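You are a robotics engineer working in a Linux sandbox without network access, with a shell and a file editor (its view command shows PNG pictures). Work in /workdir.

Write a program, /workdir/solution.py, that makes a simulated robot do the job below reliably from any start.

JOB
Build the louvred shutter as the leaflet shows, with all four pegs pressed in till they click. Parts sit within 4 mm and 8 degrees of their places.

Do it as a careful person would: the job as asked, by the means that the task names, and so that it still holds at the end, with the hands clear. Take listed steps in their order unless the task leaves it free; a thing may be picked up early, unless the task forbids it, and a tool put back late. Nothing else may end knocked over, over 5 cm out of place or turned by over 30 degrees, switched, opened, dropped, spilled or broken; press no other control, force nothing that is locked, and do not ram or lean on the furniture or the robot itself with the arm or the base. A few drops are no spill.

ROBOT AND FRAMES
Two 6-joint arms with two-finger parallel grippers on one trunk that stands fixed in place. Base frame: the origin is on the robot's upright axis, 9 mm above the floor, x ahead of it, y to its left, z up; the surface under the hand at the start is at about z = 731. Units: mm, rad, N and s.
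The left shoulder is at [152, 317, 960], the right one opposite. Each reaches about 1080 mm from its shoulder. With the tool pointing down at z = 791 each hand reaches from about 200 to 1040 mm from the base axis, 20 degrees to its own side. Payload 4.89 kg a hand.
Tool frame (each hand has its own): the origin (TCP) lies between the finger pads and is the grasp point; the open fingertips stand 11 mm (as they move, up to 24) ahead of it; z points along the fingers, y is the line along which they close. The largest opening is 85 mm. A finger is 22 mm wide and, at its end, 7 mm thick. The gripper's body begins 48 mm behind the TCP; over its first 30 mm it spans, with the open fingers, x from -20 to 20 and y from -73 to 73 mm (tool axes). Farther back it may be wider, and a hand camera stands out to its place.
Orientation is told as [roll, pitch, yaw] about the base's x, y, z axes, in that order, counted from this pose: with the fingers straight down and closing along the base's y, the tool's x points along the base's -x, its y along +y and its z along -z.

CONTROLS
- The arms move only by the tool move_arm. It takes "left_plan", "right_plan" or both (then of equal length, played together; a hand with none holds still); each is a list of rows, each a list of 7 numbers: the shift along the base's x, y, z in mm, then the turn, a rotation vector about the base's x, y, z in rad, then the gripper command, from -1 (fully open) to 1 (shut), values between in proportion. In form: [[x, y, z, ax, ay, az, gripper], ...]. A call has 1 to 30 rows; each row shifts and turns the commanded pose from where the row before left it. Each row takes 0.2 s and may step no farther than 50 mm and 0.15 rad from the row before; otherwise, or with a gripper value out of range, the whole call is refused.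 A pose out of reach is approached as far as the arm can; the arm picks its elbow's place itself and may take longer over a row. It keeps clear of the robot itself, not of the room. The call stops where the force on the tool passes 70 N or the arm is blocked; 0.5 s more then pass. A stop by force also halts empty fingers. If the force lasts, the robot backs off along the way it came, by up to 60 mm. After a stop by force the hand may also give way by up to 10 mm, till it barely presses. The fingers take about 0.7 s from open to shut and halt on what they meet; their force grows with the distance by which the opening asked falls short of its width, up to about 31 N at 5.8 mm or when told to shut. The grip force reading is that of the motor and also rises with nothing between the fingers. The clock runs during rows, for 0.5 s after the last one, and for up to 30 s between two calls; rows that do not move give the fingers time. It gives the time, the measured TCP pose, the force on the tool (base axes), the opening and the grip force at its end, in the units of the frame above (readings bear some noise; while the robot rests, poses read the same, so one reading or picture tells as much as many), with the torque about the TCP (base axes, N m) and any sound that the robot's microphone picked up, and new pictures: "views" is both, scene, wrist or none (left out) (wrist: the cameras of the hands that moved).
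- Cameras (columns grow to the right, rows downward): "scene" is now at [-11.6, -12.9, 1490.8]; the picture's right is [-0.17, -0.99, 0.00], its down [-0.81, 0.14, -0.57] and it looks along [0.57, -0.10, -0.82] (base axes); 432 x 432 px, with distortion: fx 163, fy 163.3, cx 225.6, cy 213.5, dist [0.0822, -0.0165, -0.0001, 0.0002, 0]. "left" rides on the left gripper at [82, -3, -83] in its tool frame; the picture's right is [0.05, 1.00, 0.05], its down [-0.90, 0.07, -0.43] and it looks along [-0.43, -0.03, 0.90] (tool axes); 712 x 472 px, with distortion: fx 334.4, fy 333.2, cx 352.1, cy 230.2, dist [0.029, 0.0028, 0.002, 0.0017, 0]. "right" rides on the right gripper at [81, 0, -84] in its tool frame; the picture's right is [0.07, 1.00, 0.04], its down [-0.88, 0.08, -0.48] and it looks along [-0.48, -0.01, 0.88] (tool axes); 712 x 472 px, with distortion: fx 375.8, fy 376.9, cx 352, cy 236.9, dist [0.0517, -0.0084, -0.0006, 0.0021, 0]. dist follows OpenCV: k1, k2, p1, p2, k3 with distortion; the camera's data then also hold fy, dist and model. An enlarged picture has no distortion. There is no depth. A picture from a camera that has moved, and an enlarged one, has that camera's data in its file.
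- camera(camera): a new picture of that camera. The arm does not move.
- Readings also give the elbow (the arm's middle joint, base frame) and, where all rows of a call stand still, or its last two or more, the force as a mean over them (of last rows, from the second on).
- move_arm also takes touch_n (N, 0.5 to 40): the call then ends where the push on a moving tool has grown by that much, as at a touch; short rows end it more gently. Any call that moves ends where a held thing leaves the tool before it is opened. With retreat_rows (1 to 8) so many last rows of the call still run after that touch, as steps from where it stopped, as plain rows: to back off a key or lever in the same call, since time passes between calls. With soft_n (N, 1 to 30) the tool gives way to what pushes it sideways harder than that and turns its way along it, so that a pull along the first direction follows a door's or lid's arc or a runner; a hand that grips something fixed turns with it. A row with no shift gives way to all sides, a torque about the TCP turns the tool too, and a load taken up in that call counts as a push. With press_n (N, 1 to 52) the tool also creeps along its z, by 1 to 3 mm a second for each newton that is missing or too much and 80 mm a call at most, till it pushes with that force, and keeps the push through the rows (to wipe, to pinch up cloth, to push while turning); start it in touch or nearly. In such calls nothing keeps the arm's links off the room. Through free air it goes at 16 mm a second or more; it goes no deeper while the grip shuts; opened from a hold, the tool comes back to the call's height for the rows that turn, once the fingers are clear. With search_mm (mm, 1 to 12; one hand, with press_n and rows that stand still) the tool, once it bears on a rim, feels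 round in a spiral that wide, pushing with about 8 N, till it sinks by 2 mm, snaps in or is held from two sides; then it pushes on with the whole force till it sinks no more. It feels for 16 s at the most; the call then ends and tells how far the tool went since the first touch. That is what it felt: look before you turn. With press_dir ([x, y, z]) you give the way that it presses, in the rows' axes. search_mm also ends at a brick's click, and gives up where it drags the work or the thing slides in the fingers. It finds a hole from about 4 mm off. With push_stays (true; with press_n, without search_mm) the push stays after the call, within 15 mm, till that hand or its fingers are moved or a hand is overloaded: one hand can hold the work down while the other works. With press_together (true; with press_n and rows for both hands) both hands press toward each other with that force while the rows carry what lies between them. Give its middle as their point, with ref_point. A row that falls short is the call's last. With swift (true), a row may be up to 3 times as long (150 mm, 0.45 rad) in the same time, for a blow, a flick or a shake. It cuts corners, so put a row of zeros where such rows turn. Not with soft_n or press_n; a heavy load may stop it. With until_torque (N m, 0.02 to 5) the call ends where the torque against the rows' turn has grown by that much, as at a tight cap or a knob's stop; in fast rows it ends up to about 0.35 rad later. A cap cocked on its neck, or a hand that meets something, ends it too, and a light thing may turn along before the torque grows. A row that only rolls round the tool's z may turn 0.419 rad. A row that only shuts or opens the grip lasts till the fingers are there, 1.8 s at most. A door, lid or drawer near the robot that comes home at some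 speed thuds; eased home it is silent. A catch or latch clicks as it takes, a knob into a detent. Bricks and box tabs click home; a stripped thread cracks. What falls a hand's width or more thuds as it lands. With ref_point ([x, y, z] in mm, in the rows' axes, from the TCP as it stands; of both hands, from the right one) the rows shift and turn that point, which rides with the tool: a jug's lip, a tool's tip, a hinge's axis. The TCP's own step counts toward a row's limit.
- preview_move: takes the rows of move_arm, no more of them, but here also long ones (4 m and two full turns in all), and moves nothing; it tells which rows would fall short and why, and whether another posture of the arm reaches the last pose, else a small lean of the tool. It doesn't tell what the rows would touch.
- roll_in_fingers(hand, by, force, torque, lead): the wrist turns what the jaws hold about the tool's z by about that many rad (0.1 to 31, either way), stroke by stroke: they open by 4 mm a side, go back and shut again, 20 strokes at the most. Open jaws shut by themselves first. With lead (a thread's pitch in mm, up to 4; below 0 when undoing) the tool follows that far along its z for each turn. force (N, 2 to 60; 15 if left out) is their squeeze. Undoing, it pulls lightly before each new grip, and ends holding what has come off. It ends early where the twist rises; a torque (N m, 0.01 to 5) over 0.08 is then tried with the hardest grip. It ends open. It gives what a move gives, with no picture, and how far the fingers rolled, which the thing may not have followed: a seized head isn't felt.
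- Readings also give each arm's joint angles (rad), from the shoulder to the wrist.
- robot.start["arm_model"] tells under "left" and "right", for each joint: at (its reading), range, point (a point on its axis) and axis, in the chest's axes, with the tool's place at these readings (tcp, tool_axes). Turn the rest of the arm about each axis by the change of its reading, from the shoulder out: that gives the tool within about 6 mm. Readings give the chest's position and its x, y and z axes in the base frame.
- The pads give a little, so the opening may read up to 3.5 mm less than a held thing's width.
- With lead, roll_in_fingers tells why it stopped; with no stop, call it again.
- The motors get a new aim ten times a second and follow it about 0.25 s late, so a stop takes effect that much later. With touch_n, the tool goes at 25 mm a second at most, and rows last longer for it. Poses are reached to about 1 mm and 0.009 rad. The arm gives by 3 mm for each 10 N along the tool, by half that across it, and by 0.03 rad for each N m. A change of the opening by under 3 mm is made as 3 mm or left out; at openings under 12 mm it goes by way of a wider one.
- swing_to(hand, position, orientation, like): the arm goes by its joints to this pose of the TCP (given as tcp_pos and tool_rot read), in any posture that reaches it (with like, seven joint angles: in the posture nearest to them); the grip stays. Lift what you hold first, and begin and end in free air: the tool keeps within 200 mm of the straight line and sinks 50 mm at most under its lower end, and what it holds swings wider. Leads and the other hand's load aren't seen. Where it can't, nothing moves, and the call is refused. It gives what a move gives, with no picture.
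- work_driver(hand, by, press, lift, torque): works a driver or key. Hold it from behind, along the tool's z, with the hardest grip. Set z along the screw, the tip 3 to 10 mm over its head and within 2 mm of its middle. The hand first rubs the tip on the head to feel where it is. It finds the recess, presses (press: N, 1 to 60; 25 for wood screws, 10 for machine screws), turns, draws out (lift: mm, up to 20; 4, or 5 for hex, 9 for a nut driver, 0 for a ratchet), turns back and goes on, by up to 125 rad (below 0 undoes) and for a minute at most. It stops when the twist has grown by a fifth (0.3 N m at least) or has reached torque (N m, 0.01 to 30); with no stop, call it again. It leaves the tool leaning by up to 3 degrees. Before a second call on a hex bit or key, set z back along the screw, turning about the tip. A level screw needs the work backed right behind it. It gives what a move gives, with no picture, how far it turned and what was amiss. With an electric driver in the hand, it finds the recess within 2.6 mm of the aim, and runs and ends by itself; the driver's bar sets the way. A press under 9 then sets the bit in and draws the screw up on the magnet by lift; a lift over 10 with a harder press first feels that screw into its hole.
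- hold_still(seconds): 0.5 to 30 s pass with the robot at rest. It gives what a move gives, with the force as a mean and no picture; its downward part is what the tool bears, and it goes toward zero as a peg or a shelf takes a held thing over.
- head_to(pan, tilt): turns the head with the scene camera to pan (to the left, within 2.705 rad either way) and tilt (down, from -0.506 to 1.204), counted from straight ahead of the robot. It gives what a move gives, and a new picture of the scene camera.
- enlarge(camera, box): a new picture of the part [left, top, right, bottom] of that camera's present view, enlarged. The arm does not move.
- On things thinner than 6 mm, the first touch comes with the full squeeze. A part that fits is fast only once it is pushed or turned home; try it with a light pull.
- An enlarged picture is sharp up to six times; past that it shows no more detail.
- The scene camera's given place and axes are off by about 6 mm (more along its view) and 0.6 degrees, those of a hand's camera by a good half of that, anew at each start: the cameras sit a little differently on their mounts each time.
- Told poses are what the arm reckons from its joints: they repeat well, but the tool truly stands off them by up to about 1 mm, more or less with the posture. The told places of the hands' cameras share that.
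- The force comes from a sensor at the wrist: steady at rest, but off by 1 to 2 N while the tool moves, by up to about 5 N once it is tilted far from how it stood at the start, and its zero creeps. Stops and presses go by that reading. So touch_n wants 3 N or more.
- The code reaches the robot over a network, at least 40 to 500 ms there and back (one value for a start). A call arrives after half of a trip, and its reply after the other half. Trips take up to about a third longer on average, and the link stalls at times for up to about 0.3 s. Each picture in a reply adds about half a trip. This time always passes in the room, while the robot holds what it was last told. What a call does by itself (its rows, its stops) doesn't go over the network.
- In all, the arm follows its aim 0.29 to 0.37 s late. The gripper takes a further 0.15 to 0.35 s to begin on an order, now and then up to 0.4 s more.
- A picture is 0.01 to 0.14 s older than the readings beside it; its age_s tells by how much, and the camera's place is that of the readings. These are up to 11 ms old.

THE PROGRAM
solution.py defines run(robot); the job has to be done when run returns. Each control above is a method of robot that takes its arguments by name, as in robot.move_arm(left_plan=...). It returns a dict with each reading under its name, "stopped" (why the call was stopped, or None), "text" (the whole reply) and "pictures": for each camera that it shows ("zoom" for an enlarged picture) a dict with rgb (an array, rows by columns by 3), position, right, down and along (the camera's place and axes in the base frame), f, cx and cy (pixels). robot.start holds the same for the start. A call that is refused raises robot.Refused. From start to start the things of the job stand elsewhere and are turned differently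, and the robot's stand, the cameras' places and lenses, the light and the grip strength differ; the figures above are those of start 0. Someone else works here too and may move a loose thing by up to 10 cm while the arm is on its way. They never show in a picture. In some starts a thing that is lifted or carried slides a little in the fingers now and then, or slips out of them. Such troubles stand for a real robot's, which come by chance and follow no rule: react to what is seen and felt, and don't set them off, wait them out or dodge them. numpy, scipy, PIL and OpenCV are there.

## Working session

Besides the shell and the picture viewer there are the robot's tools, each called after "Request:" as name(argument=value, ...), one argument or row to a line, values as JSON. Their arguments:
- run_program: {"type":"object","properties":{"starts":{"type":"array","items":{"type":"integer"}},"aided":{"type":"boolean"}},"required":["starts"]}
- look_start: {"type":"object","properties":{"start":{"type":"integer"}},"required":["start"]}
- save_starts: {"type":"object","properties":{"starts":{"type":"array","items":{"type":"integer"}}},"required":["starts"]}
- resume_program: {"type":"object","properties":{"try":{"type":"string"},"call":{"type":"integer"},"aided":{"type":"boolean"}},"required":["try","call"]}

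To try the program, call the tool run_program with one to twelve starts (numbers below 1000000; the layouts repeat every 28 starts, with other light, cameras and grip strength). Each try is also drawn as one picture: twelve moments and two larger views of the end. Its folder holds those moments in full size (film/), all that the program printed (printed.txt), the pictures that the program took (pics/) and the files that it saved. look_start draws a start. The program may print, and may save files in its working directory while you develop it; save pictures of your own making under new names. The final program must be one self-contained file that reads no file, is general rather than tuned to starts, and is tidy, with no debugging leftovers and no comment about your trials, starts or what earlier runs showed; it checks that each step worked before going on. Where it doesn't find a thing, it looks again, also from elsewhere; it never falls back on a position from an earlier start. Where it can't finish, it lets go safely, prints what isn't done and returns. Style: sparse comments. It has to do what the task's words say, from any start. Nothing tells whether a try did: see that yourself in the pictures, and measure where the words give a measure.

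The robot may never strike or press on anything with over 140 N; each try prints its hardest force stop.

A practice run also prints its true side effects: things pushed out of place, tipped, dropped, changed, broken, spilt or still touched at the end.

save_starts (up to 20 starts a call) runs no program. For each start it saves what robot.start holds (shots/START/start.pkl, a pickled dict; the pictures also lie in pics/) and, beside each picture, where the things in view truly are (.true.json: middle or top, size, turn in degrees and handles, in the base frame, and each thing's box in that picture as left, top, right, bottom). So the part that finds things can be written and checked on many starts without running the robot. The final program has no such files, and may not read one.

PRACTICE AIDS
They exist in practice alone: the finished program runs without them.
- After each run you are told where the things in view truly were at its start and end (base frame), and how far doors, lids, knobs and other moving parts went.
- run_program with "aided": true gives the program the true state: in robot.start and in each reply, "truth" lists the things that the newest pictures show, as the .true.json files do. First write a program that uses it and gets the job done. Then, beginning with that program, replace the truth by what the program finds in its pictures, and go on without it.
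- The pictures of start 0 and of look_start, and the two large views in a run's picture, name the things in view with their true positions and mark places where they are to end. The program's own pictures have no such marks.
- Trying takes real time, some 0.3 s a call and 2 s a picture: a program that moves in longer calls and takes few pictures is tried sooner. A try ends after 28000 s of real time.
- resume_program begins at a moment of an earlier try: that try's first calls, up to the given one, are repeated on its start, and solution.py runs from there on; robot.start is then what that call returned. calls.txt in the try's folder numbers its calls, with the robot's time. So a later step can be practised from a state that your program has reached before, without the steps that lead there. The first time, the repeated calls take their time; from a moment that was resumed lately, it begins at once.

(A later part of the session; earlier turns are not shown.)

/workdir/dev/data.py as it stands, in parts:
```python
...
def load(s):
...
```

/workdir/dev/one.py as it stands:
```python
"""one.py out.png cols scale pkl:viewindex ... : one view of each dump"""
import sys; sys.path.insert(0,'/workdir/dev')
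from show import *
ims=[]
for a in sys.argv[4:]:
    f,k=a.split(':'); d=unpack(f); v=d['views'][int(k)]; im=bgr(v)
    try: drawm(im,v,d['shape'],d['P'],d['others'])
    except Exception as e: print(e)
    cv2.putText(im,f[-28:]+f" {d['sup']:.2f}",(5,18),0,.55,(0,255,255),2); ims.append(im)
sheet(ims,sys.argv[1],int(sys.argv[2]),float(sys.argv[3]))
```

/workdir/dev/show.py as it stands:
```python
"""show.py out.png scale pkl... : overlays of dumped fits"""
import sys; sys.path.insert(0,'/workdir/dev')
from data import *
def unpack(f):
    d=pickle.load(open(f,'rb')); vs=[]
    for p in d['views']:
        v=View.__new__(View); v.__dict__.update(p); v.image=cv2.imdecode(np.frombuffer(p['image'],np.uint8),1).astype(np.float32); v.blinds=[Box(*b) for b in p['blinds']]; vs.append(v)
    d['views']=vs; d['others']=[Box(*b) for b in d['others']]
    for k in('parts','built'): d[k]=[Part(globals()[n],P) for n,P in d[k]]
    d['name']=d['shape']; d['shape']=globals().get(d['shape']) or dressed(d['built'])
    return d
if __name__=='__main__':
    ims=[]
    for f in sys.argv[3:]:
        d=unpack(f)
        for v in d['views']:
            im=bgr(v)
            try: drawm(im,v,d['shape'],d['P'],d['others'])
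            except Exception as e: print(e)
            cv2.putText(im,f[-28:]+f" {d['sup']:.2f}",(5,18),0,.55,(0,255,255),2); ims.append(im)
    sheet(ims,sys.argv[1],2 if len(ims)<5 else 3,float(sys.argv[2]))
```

View /workdir/v/a.png

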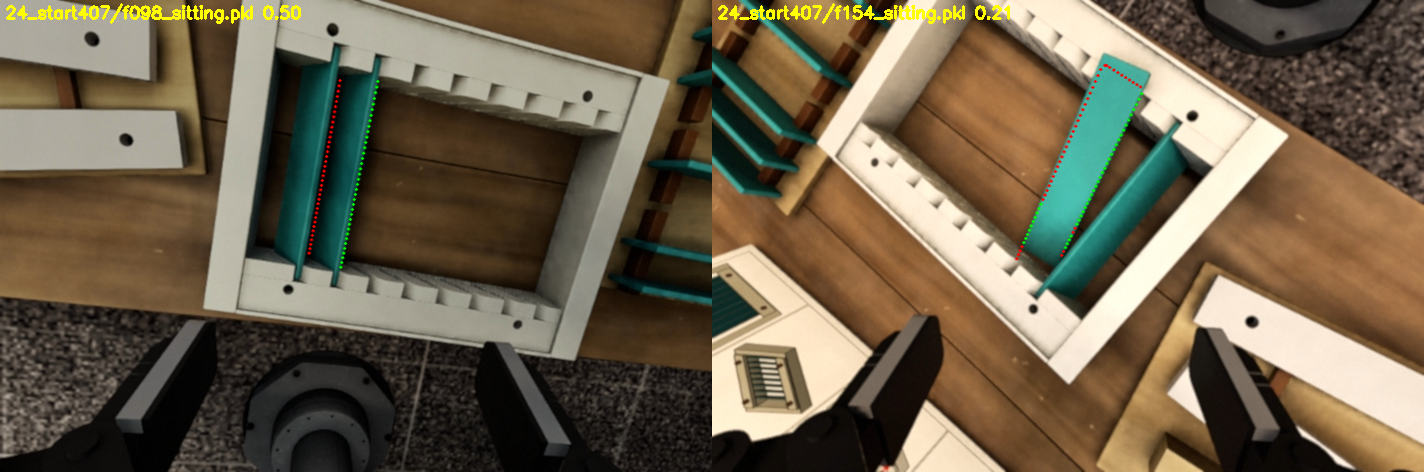

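```bash
cd /workdir && awk '{n=substr($1,2)+0; if(n>=122&&n<=220)print}' runs/024_start407/log.txt | grep -v "fit_frame\|stray\|refine_hold\|rested" | sed 's/ [0-9]*s r[0-9]*\]/]/; s/  */ /g' | cut -c1-135 | head -36
```

```text
[133] find SLAT missing 0 [ 808 -179 764] [ 879 -175 764] [ 772 -181 764] [ 951 -171 764] [ 988 -169 764] [1023 -167 764] [815 182 756]
[133] plan_pick left [815.1 182.4 756.2] grasp 118 [ 0. -0.7 23.8] w6 tilt 39 cam [-1. 0. -0.1]
[137] fit close_in SLAT 0.67 d [-0.3 -2.8 1. ] r[-0.1 -1.7 0. ] true [ 0.7 -16.4 0.3]
[139] feel left [0.1 0.2 0. ] F[ 1.7 -0.9 0.3]
[140] jaws left 0 -> 5.9 at [812.3 167.5 776.4] tilt 37 cam [-1. 0. -0.1]
[142] fit check_hold SLAT 0.53 d [-1.1 -1.6 -0.4] r[-0. -0.2 0.4] true [ 0.6 -15.2 0.6]
[144] fit check_hold SLAT 0.53 d [ 0.1 -0.2 -0. ] r[-0. -0.2 0. ] true [ 1. -14.8 1. ]
[146] feel left [ 0.2 0.2 -2.3] F[ 2.2 -2.1 3.8] load [-49.5 3.3 63.3]
[147] feel left [-0.8 -0.7 -0.9] F[3.4 0.3 5.3] load [-50.2 0.5 61.9]
[148] feel left [ 0.7 -0.3 0.6] F[4.3 0.5 6.4] load [-54. -0.3 54.7]
[149] ! left stopped in row 9 (left hand): touch F [3.3, 0.5, 3.0] op 5.9
[149] feel left [-0.3 6.3 -7.9] F[3.3 0.5 3. ] load [-67.9 0.6 33.7]
[150] fit check_hold SLAT 0.42 d [ 0.3 -0. 0.3] r[-0.1 2.3 -0.1] true [ 0.3 -14.6 8.2]
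[151] jaws left 13 -> 12.8 at [798.2 157.3 784.5] tilt 36 cam [-1. 0. -0.1]
[154] fit sitting SLAT 0.21 d [-0.1 0. 22.4] r[-17. 0.8 0.1] true [ 15.4 -11.5 -9.6]
[154] SETBACK fill the slat does not sit in its place
[158] fit sitting SLAT 0.21 d [-0.3 -0. 22.7] r[-17.1 0.8 0.1] true [ 15.6 -11.5 -10.2]
[188] find SLAT missing 0 [ 807 -179 764] [ 771 -181 764] [ 952 -171 764] [ 879 -175 764] [ 988 -169 764] [1024 -167 764] [784 159 762]
[188] plan_pick left [784.5 158.8 762.4] grasp 262 [14. 24. 0.] w40 tilt 4 cam [-1. -0.2 -0.1]
[192] fit close_in SLAT 0.81 d [ 0.1 0.1 -0.3] r[-0.1 -0.1 -0.1] true [-0.6 0.4 1. ]
[194] feel left [-0.3 0.2 -0.1] F[ 0.6 -0.4 1.1]
[195] jaws left 0 -> 40.0 at [766.1 153.6 782.8] tilt 4 cam [-1. -0.2 -0.1]
[196] plan_handover [ 780. -250. 823.9] r[ 48.8 -24.1 82.2] (np.int64(0), np.int64(116))
[200] fit measure_hold SLAT 0.78 d [-6. 8.8 -0.6] r[ 0. 1. -17.] true [-0.6 0.8 0.4]
[202] feel left [-1.4 -0.7 -0.3] F[ 1.5 -0.6 1.1]
[203] jaws right 0 -> 5.9 at [ 806.7 -263.8 834.2] tilt 53 cam [ 0.9 0.2 -0.4]
[204] jaws left 50 -> 49.9 at [ 758.7 -241.9 841.3] tilt 40 cam [-1. -0.3 -0. ]
[206] fit check_hold SLAT 0.72 d [ 0.7 0.5 -0.1] r[-0.1 0. 0.2] true [ 0.3 0.6 -0.3]
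[210] fit check_hold SLAT 0.73 d [-1.4 0.1 0.4] r[-0.1 0.8 -0.1] true [-0.2 -0.4 -0.2]
[212] feel left [ 0.6 -0.4 0.6] F[ 0.9 -0.6 0.8] load [-50.1 1.6 60.3]
[213] feel left [-0.4 0.2 -1. ] F[ 1.9 -0.6 0.7] load [-49.5 -1.6 62. ]
[214] feel left [-0.4 0.6 -0.3] F[2.9 0.6 0.2] load [-52.8 -0.9 55.4]
[215] feel left [0.5 0.4 0.5] F[ 0.7 -0.3 0.8] load [-73.9 -1.3 25.2]
[216] fit check_hold SLAT 0.60 d [-0.2 -0. -0.7] r[ 0.3 -0.6 0. ] true [ 0.6 -0.4 0.8]
[217] jaws right 13 -> 12.8 at [773.7 164.4 777.9] tilt 36 cam [-1. 0. -0.1]
[220] fit sitting SLAT 0.99 d [-0. 0. -0.8] r[ 0. -0. -0.] true [-0.4 -0.6 0.3]
```

```bash
cd /workdir && sed -n 78,141p src/50_seeing.py; grep -n "def sees" -A6 src/30_views.py; grep -h "fit check_hold SLAT" runs/024_*/log.txt | python -c "
import sys,re,numpy as np
o=[]
for l in sys.stdin:
    if 'true' not in l: continue
    s=float(l.split()[6]); v=[np.array(x.split(),float) for x in re.findall(r'\[([-\d. ]+)\]',l)]
    o.append((s,abs(v[2][1]),np.linalg.norm(v[2])))
o=np.array(sorted(o)); print(len(o),' '.join(f'{a:.2f}/{b:.0f}' for a,b,c in o[:40])); print([tuple(x.round(1)) for x in o if x[2]>2.2 and x[2]<40])
"
```

```text
        self.scale = np.maximum(view.depth(place(pose, self.points)), 20) / view.focal[0]
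        pitch = np.maximum(reach / self.scale / 8, 0.5)
        steps = np.arange(-14, 15)
        across = (pitch[:, None] * self.normals)[:, None, None]
        lines = spots[:, None, None] + across * steps[:, None] + across[..., ::-1] * (1, -1) * np.arange(-2, 3)[:, None, None]
        profile = view.sample(lines).mean(1)
        slope = length(ndimage.gaussian_filter1d(profile, 1, 1, 1))
        contrast = np.maximum(slope - ndimage.uniform_filter1d(slope, 15, 1), 0) / (length(profile) + 20)
        merit = contrast / (contrast + 0.03) * (slope == ndimage.maximum_filter1d(slope, 3, 1))
        if shape.colour:
            inside = shape.colour(profile)
            inside = np.exp(2 * (inside - inside.max(1, keepdims=True))) if shape.colour is white else inside
            step = np.roll(inside, 3, 1) - np.roll(inside, -3, 1) * (0.6 if shape.colour is teal else 1)
            merit *= np.clip(step + 0.6 * (shape.colour is reddish), 0, 1)
        k = np.argmax((merit * np.exp(-(steps / 10) ** 2))[:, 4:-4], 1) + 4
        n = np.arange(len(k))
        before, peak, after = slope[n, k - 1], slope[n, k], slope[n, k + 1]
        fine = np.clip(0.5 * (after - before) / np.maximum(2 * peak - before - after, 1e-6), -0.5, 0.5)
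        self.pixels = spots + self.normals * (pitch * (steps[k] + fine))[:, None]
        self.trust = ramp(merit[n, k], 0.1, 0.35) * view.inside(self.pixels)
        self.blur = 0.25 + 0.35 * self.scale

    def misses(self, pose, camera=None):
        """Distances from the found edges, in units of their accuracy."""
        return ((self.view.project(place(pose, self.points), camera) - self.pixels) * self.normals).sum(-1) * self.scale / self.blur

    def agreeing(self, pose, camera=None):
        return self.trust * np.exp(-(self.misses(pose, camera) / 2) ** 2)


def solve(misses, trust, spread, start, softness):
    """Robust least squares with a prior of the given spread around zero."""
    x = start.copy()
    for _ in range(4):
        r = misses(x)
        J = np.stack([(misses(x + 0.001 * step) - r) / 0.001 for step in np.diag(spread)], 1)
        w = 0.2 * trust / (1 + (r / softness) ** 2) ** 2
        x -= spread * np.linalg.solve(J.T @ (w[:, None] * J) + np.eye(len(x)), J.T @ (w * r) + x / spread)
    return x


def fit(views, shape, pose, spread, reach=6, others=()):
    """Lays the shape on its edges. The spread tells how far it may be off, along and about its own axes.

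    Gives the pose and the share of its visible outline that the views confirm, marked down for each end that they don't.
    """
    spread, d = np.array(spread, float), np.zeros(6)
    shape = STRIP_ON_EDGE if shape is STRIP and abs(pose[2, 1]) > 0.8 else shape
    for width in np.geomspace(max(reach, 1.2), 1.2, 3 + (reach > 3) + (reach > 8)):
        matches = [Match(view, shape, nudged(pose, d), width, others) for view in views]
        if sum(m.sought for m in matches) < 12:
            return pose, 0.0
        d = solve(lambda x: np.concatenate([m.misses(nudged(pose, x)) for m in matches]),
                  np.concatenate([m.trust for m in matches]), spread, d,
                  np.maximum(width / np.concatenate([m.blur for m in matches]), 2.5))
    pose = nudged(pose, d)
    support = np.concatenate([m.agreeing(pose) for m in matches]).mean()
    matches = [Match(view, shape, pose, 3.5, others) for view in views if shape.ends]
    for end in shape.ends:
        trust = np.concatenate([m.trust[m.outward @ end > 0.3] for m in matches])
        support *= np.interp(trust.mean(), (0.1, 0.4), (0.5, 1)) if len(trust) > 2 else 1
    return pose, support


52:    def sees(self, points, others=()):
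53-        seen = self.inside(self.project(points)) & (self.depth(points) > 20)
54-        seen[seen] = ~hidden(points[seen], at(self.pose), self.blinds, 1.5) & ~hidden(points[seen], at(self.pose), others)
55-        return seen
56-
57-    def sample(self, pixels, image=None):
58-        image = self.image if image is None else image
297 0.00/0 0.00/0 0.00/1 0.24/1 0.28/1 0.31/0 0.35/0 0.39/1 0.42/0 0.42/15 0.43/0 0.43/1 0.43/2 0.45/0 0.45/1 0.46/0 0.47/0 0.47/1 0.48/0 0.48/1 0.50/0 0.50/1 0.52/1 0.53/0 0.53/15 0.53/15 0.56/0 0.56/0 0.56/1 0.57/0 0.57/0 0.57/0 0.58/0 0.58/1 0.60/0 0.60/0 0.60/0 0.60/1 0.62/0 0.63/0
[(np.float64(0.3), np.float64(0.2), np.float64(16.6)), (np.float64(0.4), np.float64(0.2), np.float64(3.4)), (np.float64(0.4), np.float64(1.2), np.float64(2.6)), (np.float64(0.4), np.float64(14.6), np.float64(16.7)), (np.float64(0.5), np.float64(0.6), np.float64(2.8)), (np.float64(0.5), np.float64(14.8), np.float64(14.9)), (np.float64(0.5), np.float64(15.2), np.float64(15.2)), (np.float64(0.6), np.float64(0.4), np.float64(5.0)), (np.float64(0.6), np.float64(4.4), np.float64(4.6)), (np.float64(0.8), np.float64(0.9), np.float64(5.8)), (np.float64(0.8), np.float64(1.0), np.float64(2.7)), (np.float64(0.8), np.float64(1.0), np.float64(2.8)), (np.float64(0.9), np.float64(0.5), np.float64(4.7)), (np.float64(0.9), np.float64(1.9), np.float64(2.5)), (np.float64(0.9), np.float64(3.3), np.float64(4.8)), (np.float64(0.9), np.float64(1.4), np.float64(3.6)), (np.float64(1.0), np.float64(0.9), np.float64(2.7)), (np.float64(1.0), np.float64(0.3), np.float64(2.8)), (np.float64(1.0), np.float64(1.3), np.float64(2.2)), (np.float64(1.0), np.float64(1.5), np.float64(2.2))]
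```

```bash
cd /workdir && export OMP_NUM_THREADS=1; grep -h -B1 "does not show where" runs/024_*/log.txt | grep fit_frame | cut -c1-100; python dev/one.py v/a.png 2 1 runs/024_start427/f334_fit_frame.pkl:0 runs/024_start427/f376_fit_frame.pkl:0 runs/024_start337/f347_fit_frame.pkl:0 runs/024_start410/f562_fit_frame.pkl:0
```

```text
[347 812s r1165]   fit fit_frame WORK 0.51 d [-0.   0.8  0. ] r[ 0.  -0.  -0.1] 
[373 728s r1140]   fit fit_frame WORK 0.47 d [ 2.   0.1 -0.8] r[0.  0.  0.3] 
[562 1145s r1690]   fit fit_frame WORK 0.41 d [-0.1 -0.1 -0.1] r[ 0.   0.  -0.1] 
[334 682s r961]   fit fit_frame WORK 0.52 d [ 0.2 -0.5 -0.2] r[-0.  -0.  -0.3] 
[376 785s r1160]   fit fit_frame WORK 0.00 d [-0.  0.  0.] r[ 0.  0. -0.] 
[387 813s r1202]   fit fit_frame WORK 0.00 d [-0.  0.  0.] r[0. 0. 0.] 
[398 841s r1243]   fit fit_frame WORK 0.00 d [0. 0. 0.] r[0. 0. 0.] 
```

View /workdir/v/a.png

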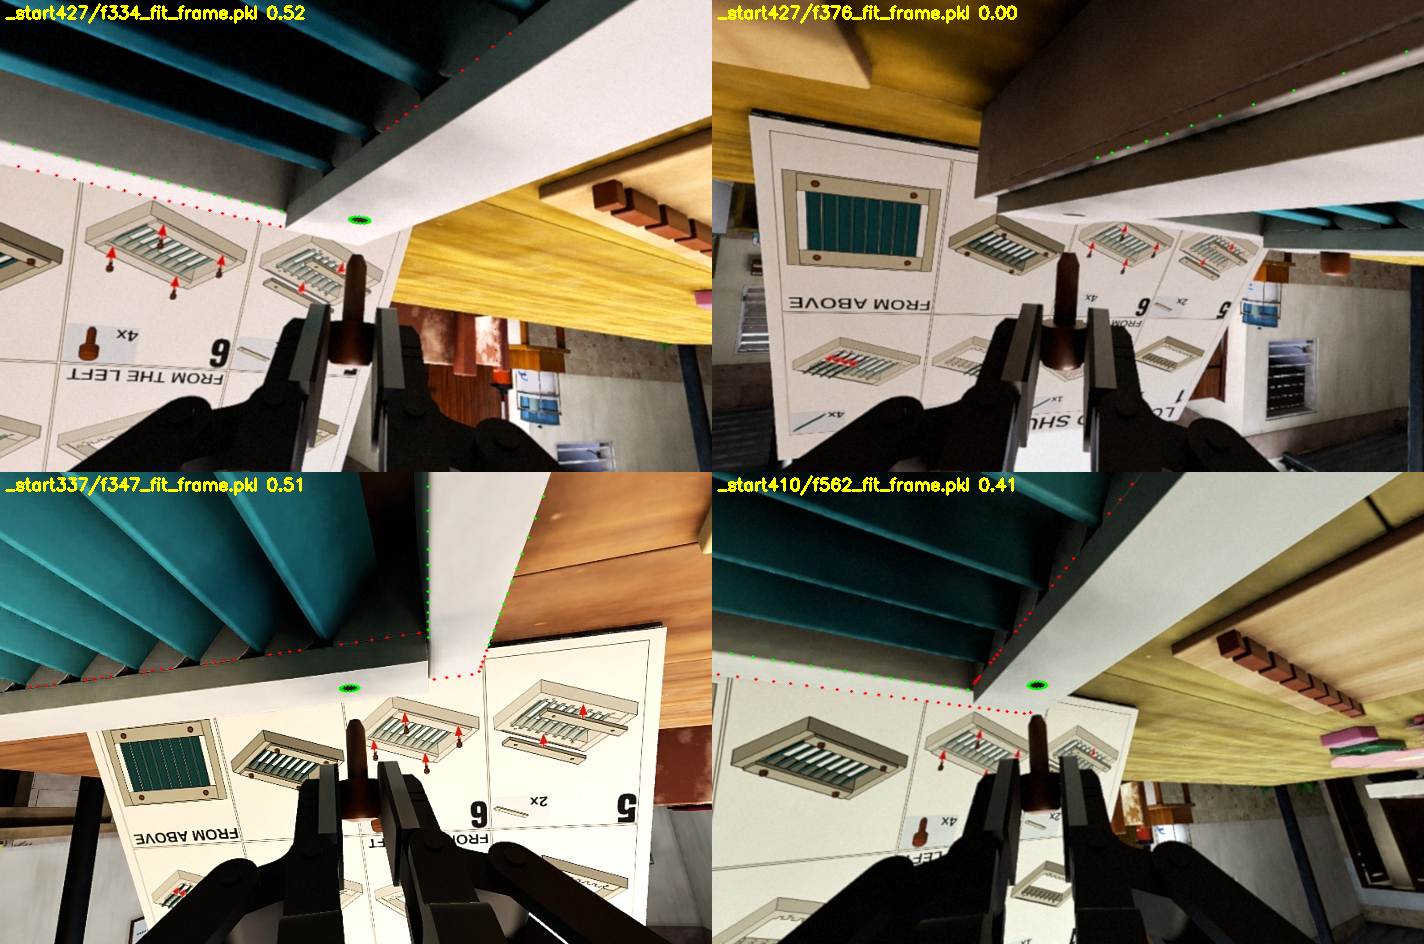

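```bash
cd /workdir && sh() { awk -v a=$2 -v b=$3 '{n=substr($1,2)+0; if(n>=a&&n<=b)print}' runs/${1/_/_start}/log.txt | grep -v "fit_frame\|fit stray\|stray none\|refine_hold\|rested\|check_tray\|confirm_peg PEG 0.[0-4]\|: touch" | sed 's/ [0-9]*s r[0-9]*\]/]/; s/  */ /g' | cut -c1-125; }; echo 395; sh 024_395 412 446 | grep -v "sitting\|recheck"; grep "find PEG" runs/024_start395/log.txt | head -1; echo 416; sh 024_416 226 275 | grep "plan_pick\|close_in\|feel\|SETB"
```

```text
395
[416] fit close_in PEG 0.37 d [ 0.2 1.4 -0.3] r[12. -0.9 -0. ] true [ 2.5 -1.2 1.5]
[416] SETBACK pick the part is not where it was
[432] fit confirm_peg PEG 0.84 d [34.2 0.7 -1.8] r[ 0. -0.6 0. ] true [-0.7 0. 1.1]
[436] fit confirm_peg PEG 0.61 d [35.5 -0.7 0.3] r[ -0.8 -13.2 -0. ] true [-0.9 -0.1 0.8]
[436] find PEG missing 0 [ 983 -149 746] [ 837 -271 745]
[436] plan_pick right [ 837.4 -270.5 744.9] grasp 42 [17.5 0. 22.9] w16 tilt 39 cam [0.4 0.6 0.6]
[440] fit close_in PEG 0.34 d [-0. 1.9 0.1] r[11.4 -0.6 -0. ] true [ 1. -1.6 1.1]
[440] SETBACK pick the part is not where it was
[352 701s r1037] find PEG missing 0 [646 473 769] [654 532 769] [ 982 -148  746] [ 837 -271  743]
416
[226] plan_pick right [ 863.2 -287. 769.8] grasp 78 [15. 0. 21.6] w40 tilt 0 cam [-1. -0.2 0. ]
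[230] fit close_in STRIP 0.94 d [-0.2 -0.6 0. ] r[ 0.6 -0. -0. ] true [ 0.2 -0.4 -0.9]
[232] feel left [-0.2 -0.3 -5.7] F[ 0.1 -0.2 1.4]
[234] feel left [ 0.7 -0.3 -2. ] F[-0.4 2.6 -0.2]
[236] feel left [ 0.7 0.5 -5.9] F[-0.1 0.4 1.3]
[236] SETBACK grip the fingers met something
[254] plan_pick right [ 863.2 -286.8 769.1] grasp 56 [42. 0. 23.1] w40 tilt 10 cam [1. 0.2 0.2]
[258] fit close_in STRIP 0.97 d [-0.3 -0.5 0.6] r[ 0.2 0. -0. ] true [ 0.3 1.3 -0.7]
[260] feel left [-0.1 -0. -5.9] F[0.4 0.6 1. ]
[262] feel left [-0.1 -0.2 -5.9] F[0.2 0.4 1.3]
[264] feel left [-0.1 -0.1 -5.8] F[0.1 0.4 1. ]
[264] SETBACK grip the fingers met something
```

```bash
cd /workdir && export OMP_NUM_THREADS=1; ls runs/024_start416/f*check_tray* runs/024_start416/f*find_strips* | tr '\n' ' '; grep "check_tray\|find STRIP\|NOT F" runs/024_start416/log.txt | cut -c1-100 | head; python dev/one.py v/a.png 2 1 runs/024_start416/f230_close_in.pkl:0 runs/024_start416/f258_close_in.pkl:1 runs/024_start395/f416_close_in.pkl:0 runs/024_start395/f416_close_in.pkl:1; python - <<'EOF'
import pickle,numpy as np
d=pickle.load(open('runs/024_start416/f230_close_in.pkl','rb'))
print([(n,p[:3,3].round()) for n,p in d['parts'] if n in('PEG','TRAY','STRIP')]); print([(t['name'],t['centre']) for t in d['truth'] if 'peg' in t['name']])
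EOF
```

```text
runs/024_start416/f222_check_tray.pkl runs/024_start416/f222_find_strips.pkl runs/024_start416/f226_check_tray.pkl runs/024_start416/f226_find_strips.pkl runs/024_start416/f250_check_tray.pkl runs/024_start416/f250_find_strips.pkl runs/024_start416/f254_check_tray.pkl runs/024_start416/f254_find_strips.pkl runs/024_start416/f278_check_tray.pkl runs/024_start416/f278_find_strips.pkl runs/024_start416/f282_check_tray.pkl runs/024_start416/f282_find_strips.pkl [222 388s r572]   fit check_tray KNOB 0.94 d [-0.6  0.2 -0.2] r[0. 0. 0.] 
[222 388s r572]   fit check_tray KNOB 0.68 d [-0.6  0.  -0.4] r[ 0. -0.  0.] 
[222 388s r572]   fit check_tray KNOB 0.36 d [-0.3 -0.2 -0.6] r[0. 0. 0.] 
[222 388s r572]   fit check_tray KNOB 0.15 d [-1.1  0.6 -0.6] r[-0.  -0.1 -0. ] 
[222 388s r573]   fit check_tray KNOB 0.19 d [3.3 0.6 0.2] r[-0.   0.1 -0. ] 
[222 388s r573]   fit check_tray KNOB 0.13 d [ 1.4 -2.3  0. ] r[0.1 0.  0. ] 
[222 388s r573]   fit check_tray KNOB 0.22 d [-1.7 -1.4 -0.5] r[ 0. -0. -0.] 
[222 388s r573]   fit check_tray KNOB 0.25 d [-1.1 -1.  -0.1] r[0. 0. 0.] 
[222 388s r573]   fit check_tray KNOB 0.22 d [-2.   2.7 -0.2] r[-0.1  0.   0. ] 
[222 388s r573]   fit check_tray KNOB 0.12 d [-0.5 -0.1  0. ] r[-0. -0. -0.] 
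[('TRAY', array([ 856., -281.,  745.])), ('STRIP', array([ 863., -287.,  770.])), ('STRIP', array([ 842., -208.,  770.])), ('PEG', array([ 837., -341.,  776.])), ('PEG', array([ 891., -351.,  776.]))]
[('wooden peg', [963.0, -127.0, 753.0]), ('wooden peg', [837.0, -340.0, 777.0]), ('wooden peg', [890.0, -350.0, 776.0]), ('wooden peg', [1036.0, -207.0, 753.0]), ('peg board', [856.0, -280.0, 763.0])]
```

View /workdir/v/a.png

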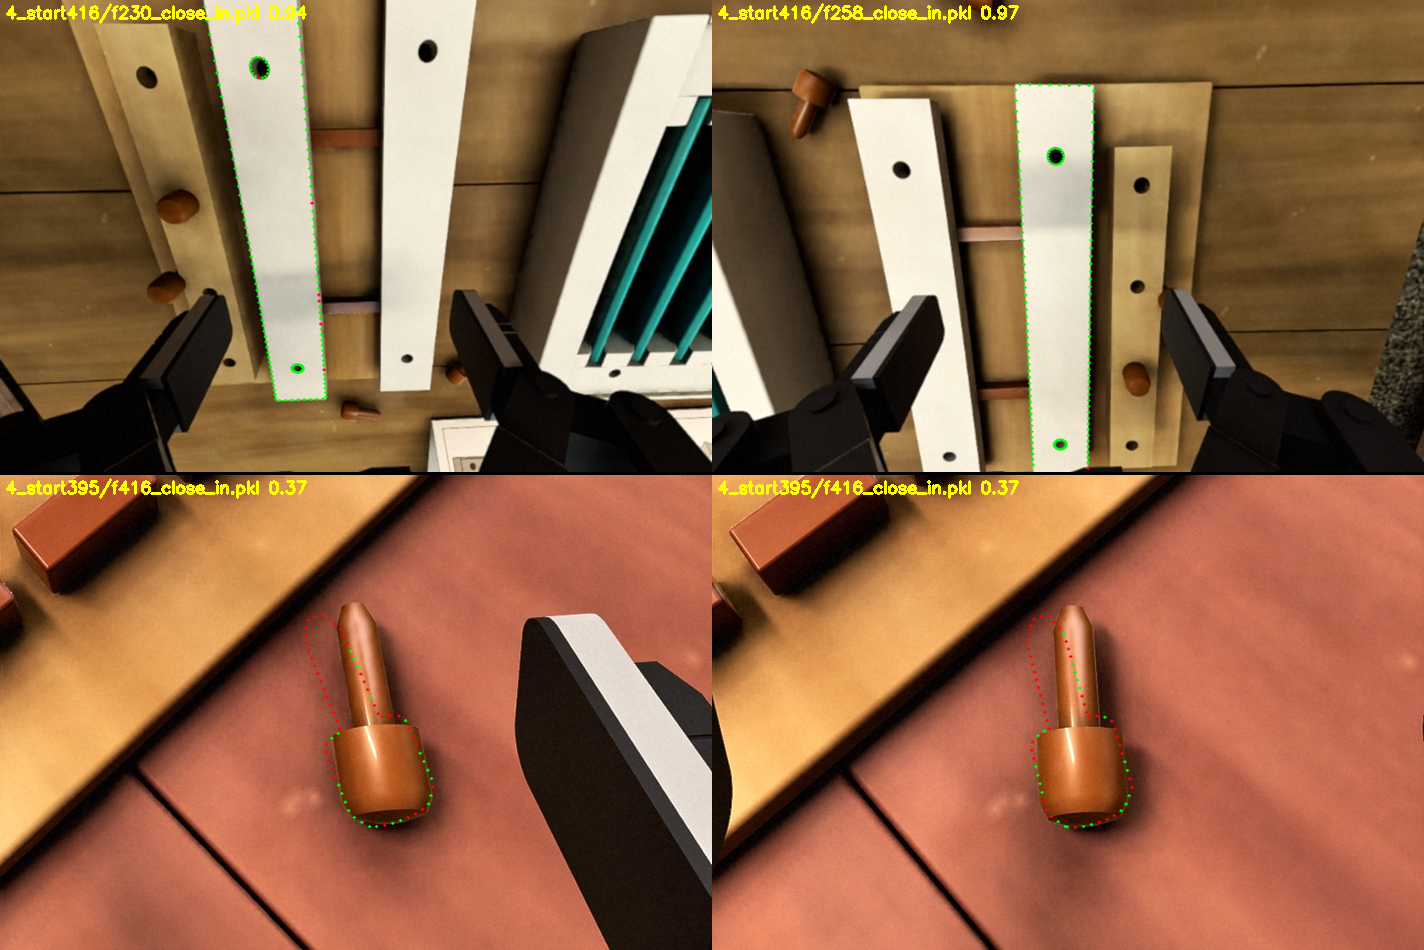

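```bash
cd /workdir && awk '{n=substr($1,2)+0; if((n>=231&&n<=236)||(n>=259&&n<=260)||(n>=282&&n<=294))print}' runs/024_start416/log.txt | grep "touch\|jaws\|plan_pick\|feel" | sed 's/ [0-9]*s r[0-9]*\]/]/; s/  */ /g' | cut -c1-125; sed -n 1,40p src/40_shapes.py | grep -n -i "finger\|hand" ; grep -n "def hand_boxes" -B8 -A32 src/20_kinematics.py | sed -n 1,48p; grep -n "def reddish" -A4 src/*.py
```

```text
[232] ! right stopped in row 9 (right hand): touch F [0.1, -0.2, 1.4] op 44.5
[232] feel left [-0.2 -0.3 -5.7] F[ 0.1 -0.2 1.4]
[234] ! right stopped in row 9 (right hand): touch F [-0.4, 2.6, -0.2] op 44.1
[234] feel left [ 0.7 -0.3 -2. ] F[-0.4 2.6 -0.2]
[236] ! right stopped in row 9 (right hand): touch F [-0.1, 0.4, 1.3] op 44.5
[236] feel left [ 0.7 0.5 -5.9] F[-0.1 0.4 1.3]
[260] ! right stopped in row 9 (right hand): touch F [0.4, 0.6, 1.0] op 44.1
[260] feel left [-0.1 -0. -5.9] F[0.4 0.6 1. ]
[282] plan_pick right [ 863.2 -286.8 769.6] grasp 54 [57. 0. 23.1] w40 tilt 10 cam [-1. -0.2 0.2]
[288] ! right stopped in row 9 (right hand): touch F [0.1, 0.1, 1.0] op 48.1
[288] feel left [ 0. -0.4 -4.1] F[0.1 0.1 1. ]
[290] feel left [ 0. 0.1 -0.3] F[-0.3 1.1 1.7]
[291] jaws right 0 -> 40.1 at [ 806.8 -293.2 792.3] tilt 10 cam [-1. -0.2 0.2]
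27-    rows += [(x, y, z, 8) for x in (-13, 13) for y, z in ((w + 8, t - 46), (14, -54))]
28-    rows += [(x, -y, z, r) for x, y, z, r in rows]
29-    rows += [(0, 0, -100, 40), (0, 0, -135, 43), (0, 0, -175, 45)]
30-    rows += [(84, -14, -92, 22), (84, 14, -92, 22), (58, 0, -118, 22)]
31-    rows = np.array(rows, float)
32-    return rows[:, :3], rows[:, 3]
33-
34-
35:def hand_boxes(opening):
36-    """The gripper's outline, for telling what it hides."""
37-    w, t = opening / 2, fingertip(opening)
38-    boxes = [Box.between((-20, -66, -95), (20, 66, -62)), Box.between((-38, -42, -300), (38, 42, -78))]
39-    for s in (-1, 1):
40-        boxes += [Box.between((-11, s * w, t - 38), (11, s * (w + 7.5), t)),
41-                  Box.between((-8, s * (w + 6), t - 40), (8, s * (w + 16), t - 14)),
42-                  Box.between((-19, s * (w + 1), -60), (19, s * (w + 33), t - 37)),
43-                  Box.between((-19, s * 14, -70), (19, s * min(w + 52, 74), t - 54))]
44-    return boxes
45-
46-
47-class Linkage:
48-    """One arm's geometry.
49-
50-    A posture is (pan, wrist distance, TCP height, pitch, lean, roll).
51-    """
52-
53-    def __init__(self, side, shoulder):
54-        self.side, self.shoulder = side, np.asarray(shoulder, float)
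55-        self.outmost = 0.45
56-
57-    def posture(self, T):
58-        wrist = at(T) - TOOL * T[..., :3, 2] - self.shoulder
59-        out = np.sqrt(np.maximum(length(wrist[..., :2]) ** 2 - SIDE_STEP ** 2, 1))
60-        pan = heading(wrist) + self.side * np.arctan2(SIDE_STEP, out)
61-        M = turn(Z, -pan) @ T @ DOWN
62-        pitch = np.arctan2(M[..., 0, 2], M[..., 2, 2])
63-        lean = np.arcsin(np.clip(-M[..., 1, 2], -1, 1))
64-        roll = np.arctan2(M[..., 1, 0], M[..., 1, 1])
65-        return np.stack([pan, out - WRIST * np.cos(pitch), T[..., 2, 3], pitch, lean, roll], -1)
66-
67-    def wrist_height(self, u):
src/40_shapes.py:17:def reddish(rgb):
src/40_shapes.py-18-    r, g, b = np.moveaxis(rgb, -1, 0) + 10
src/40_shapes.py-19-    return 4 * np.log(np.maximum(r / g / 1.25, 1)) * ramp((g - b + 6) / (abs(r - b) + 6), -0.02, 0.06)
src/40_shapes.py-20-
src/40_shapes.py-21-
```

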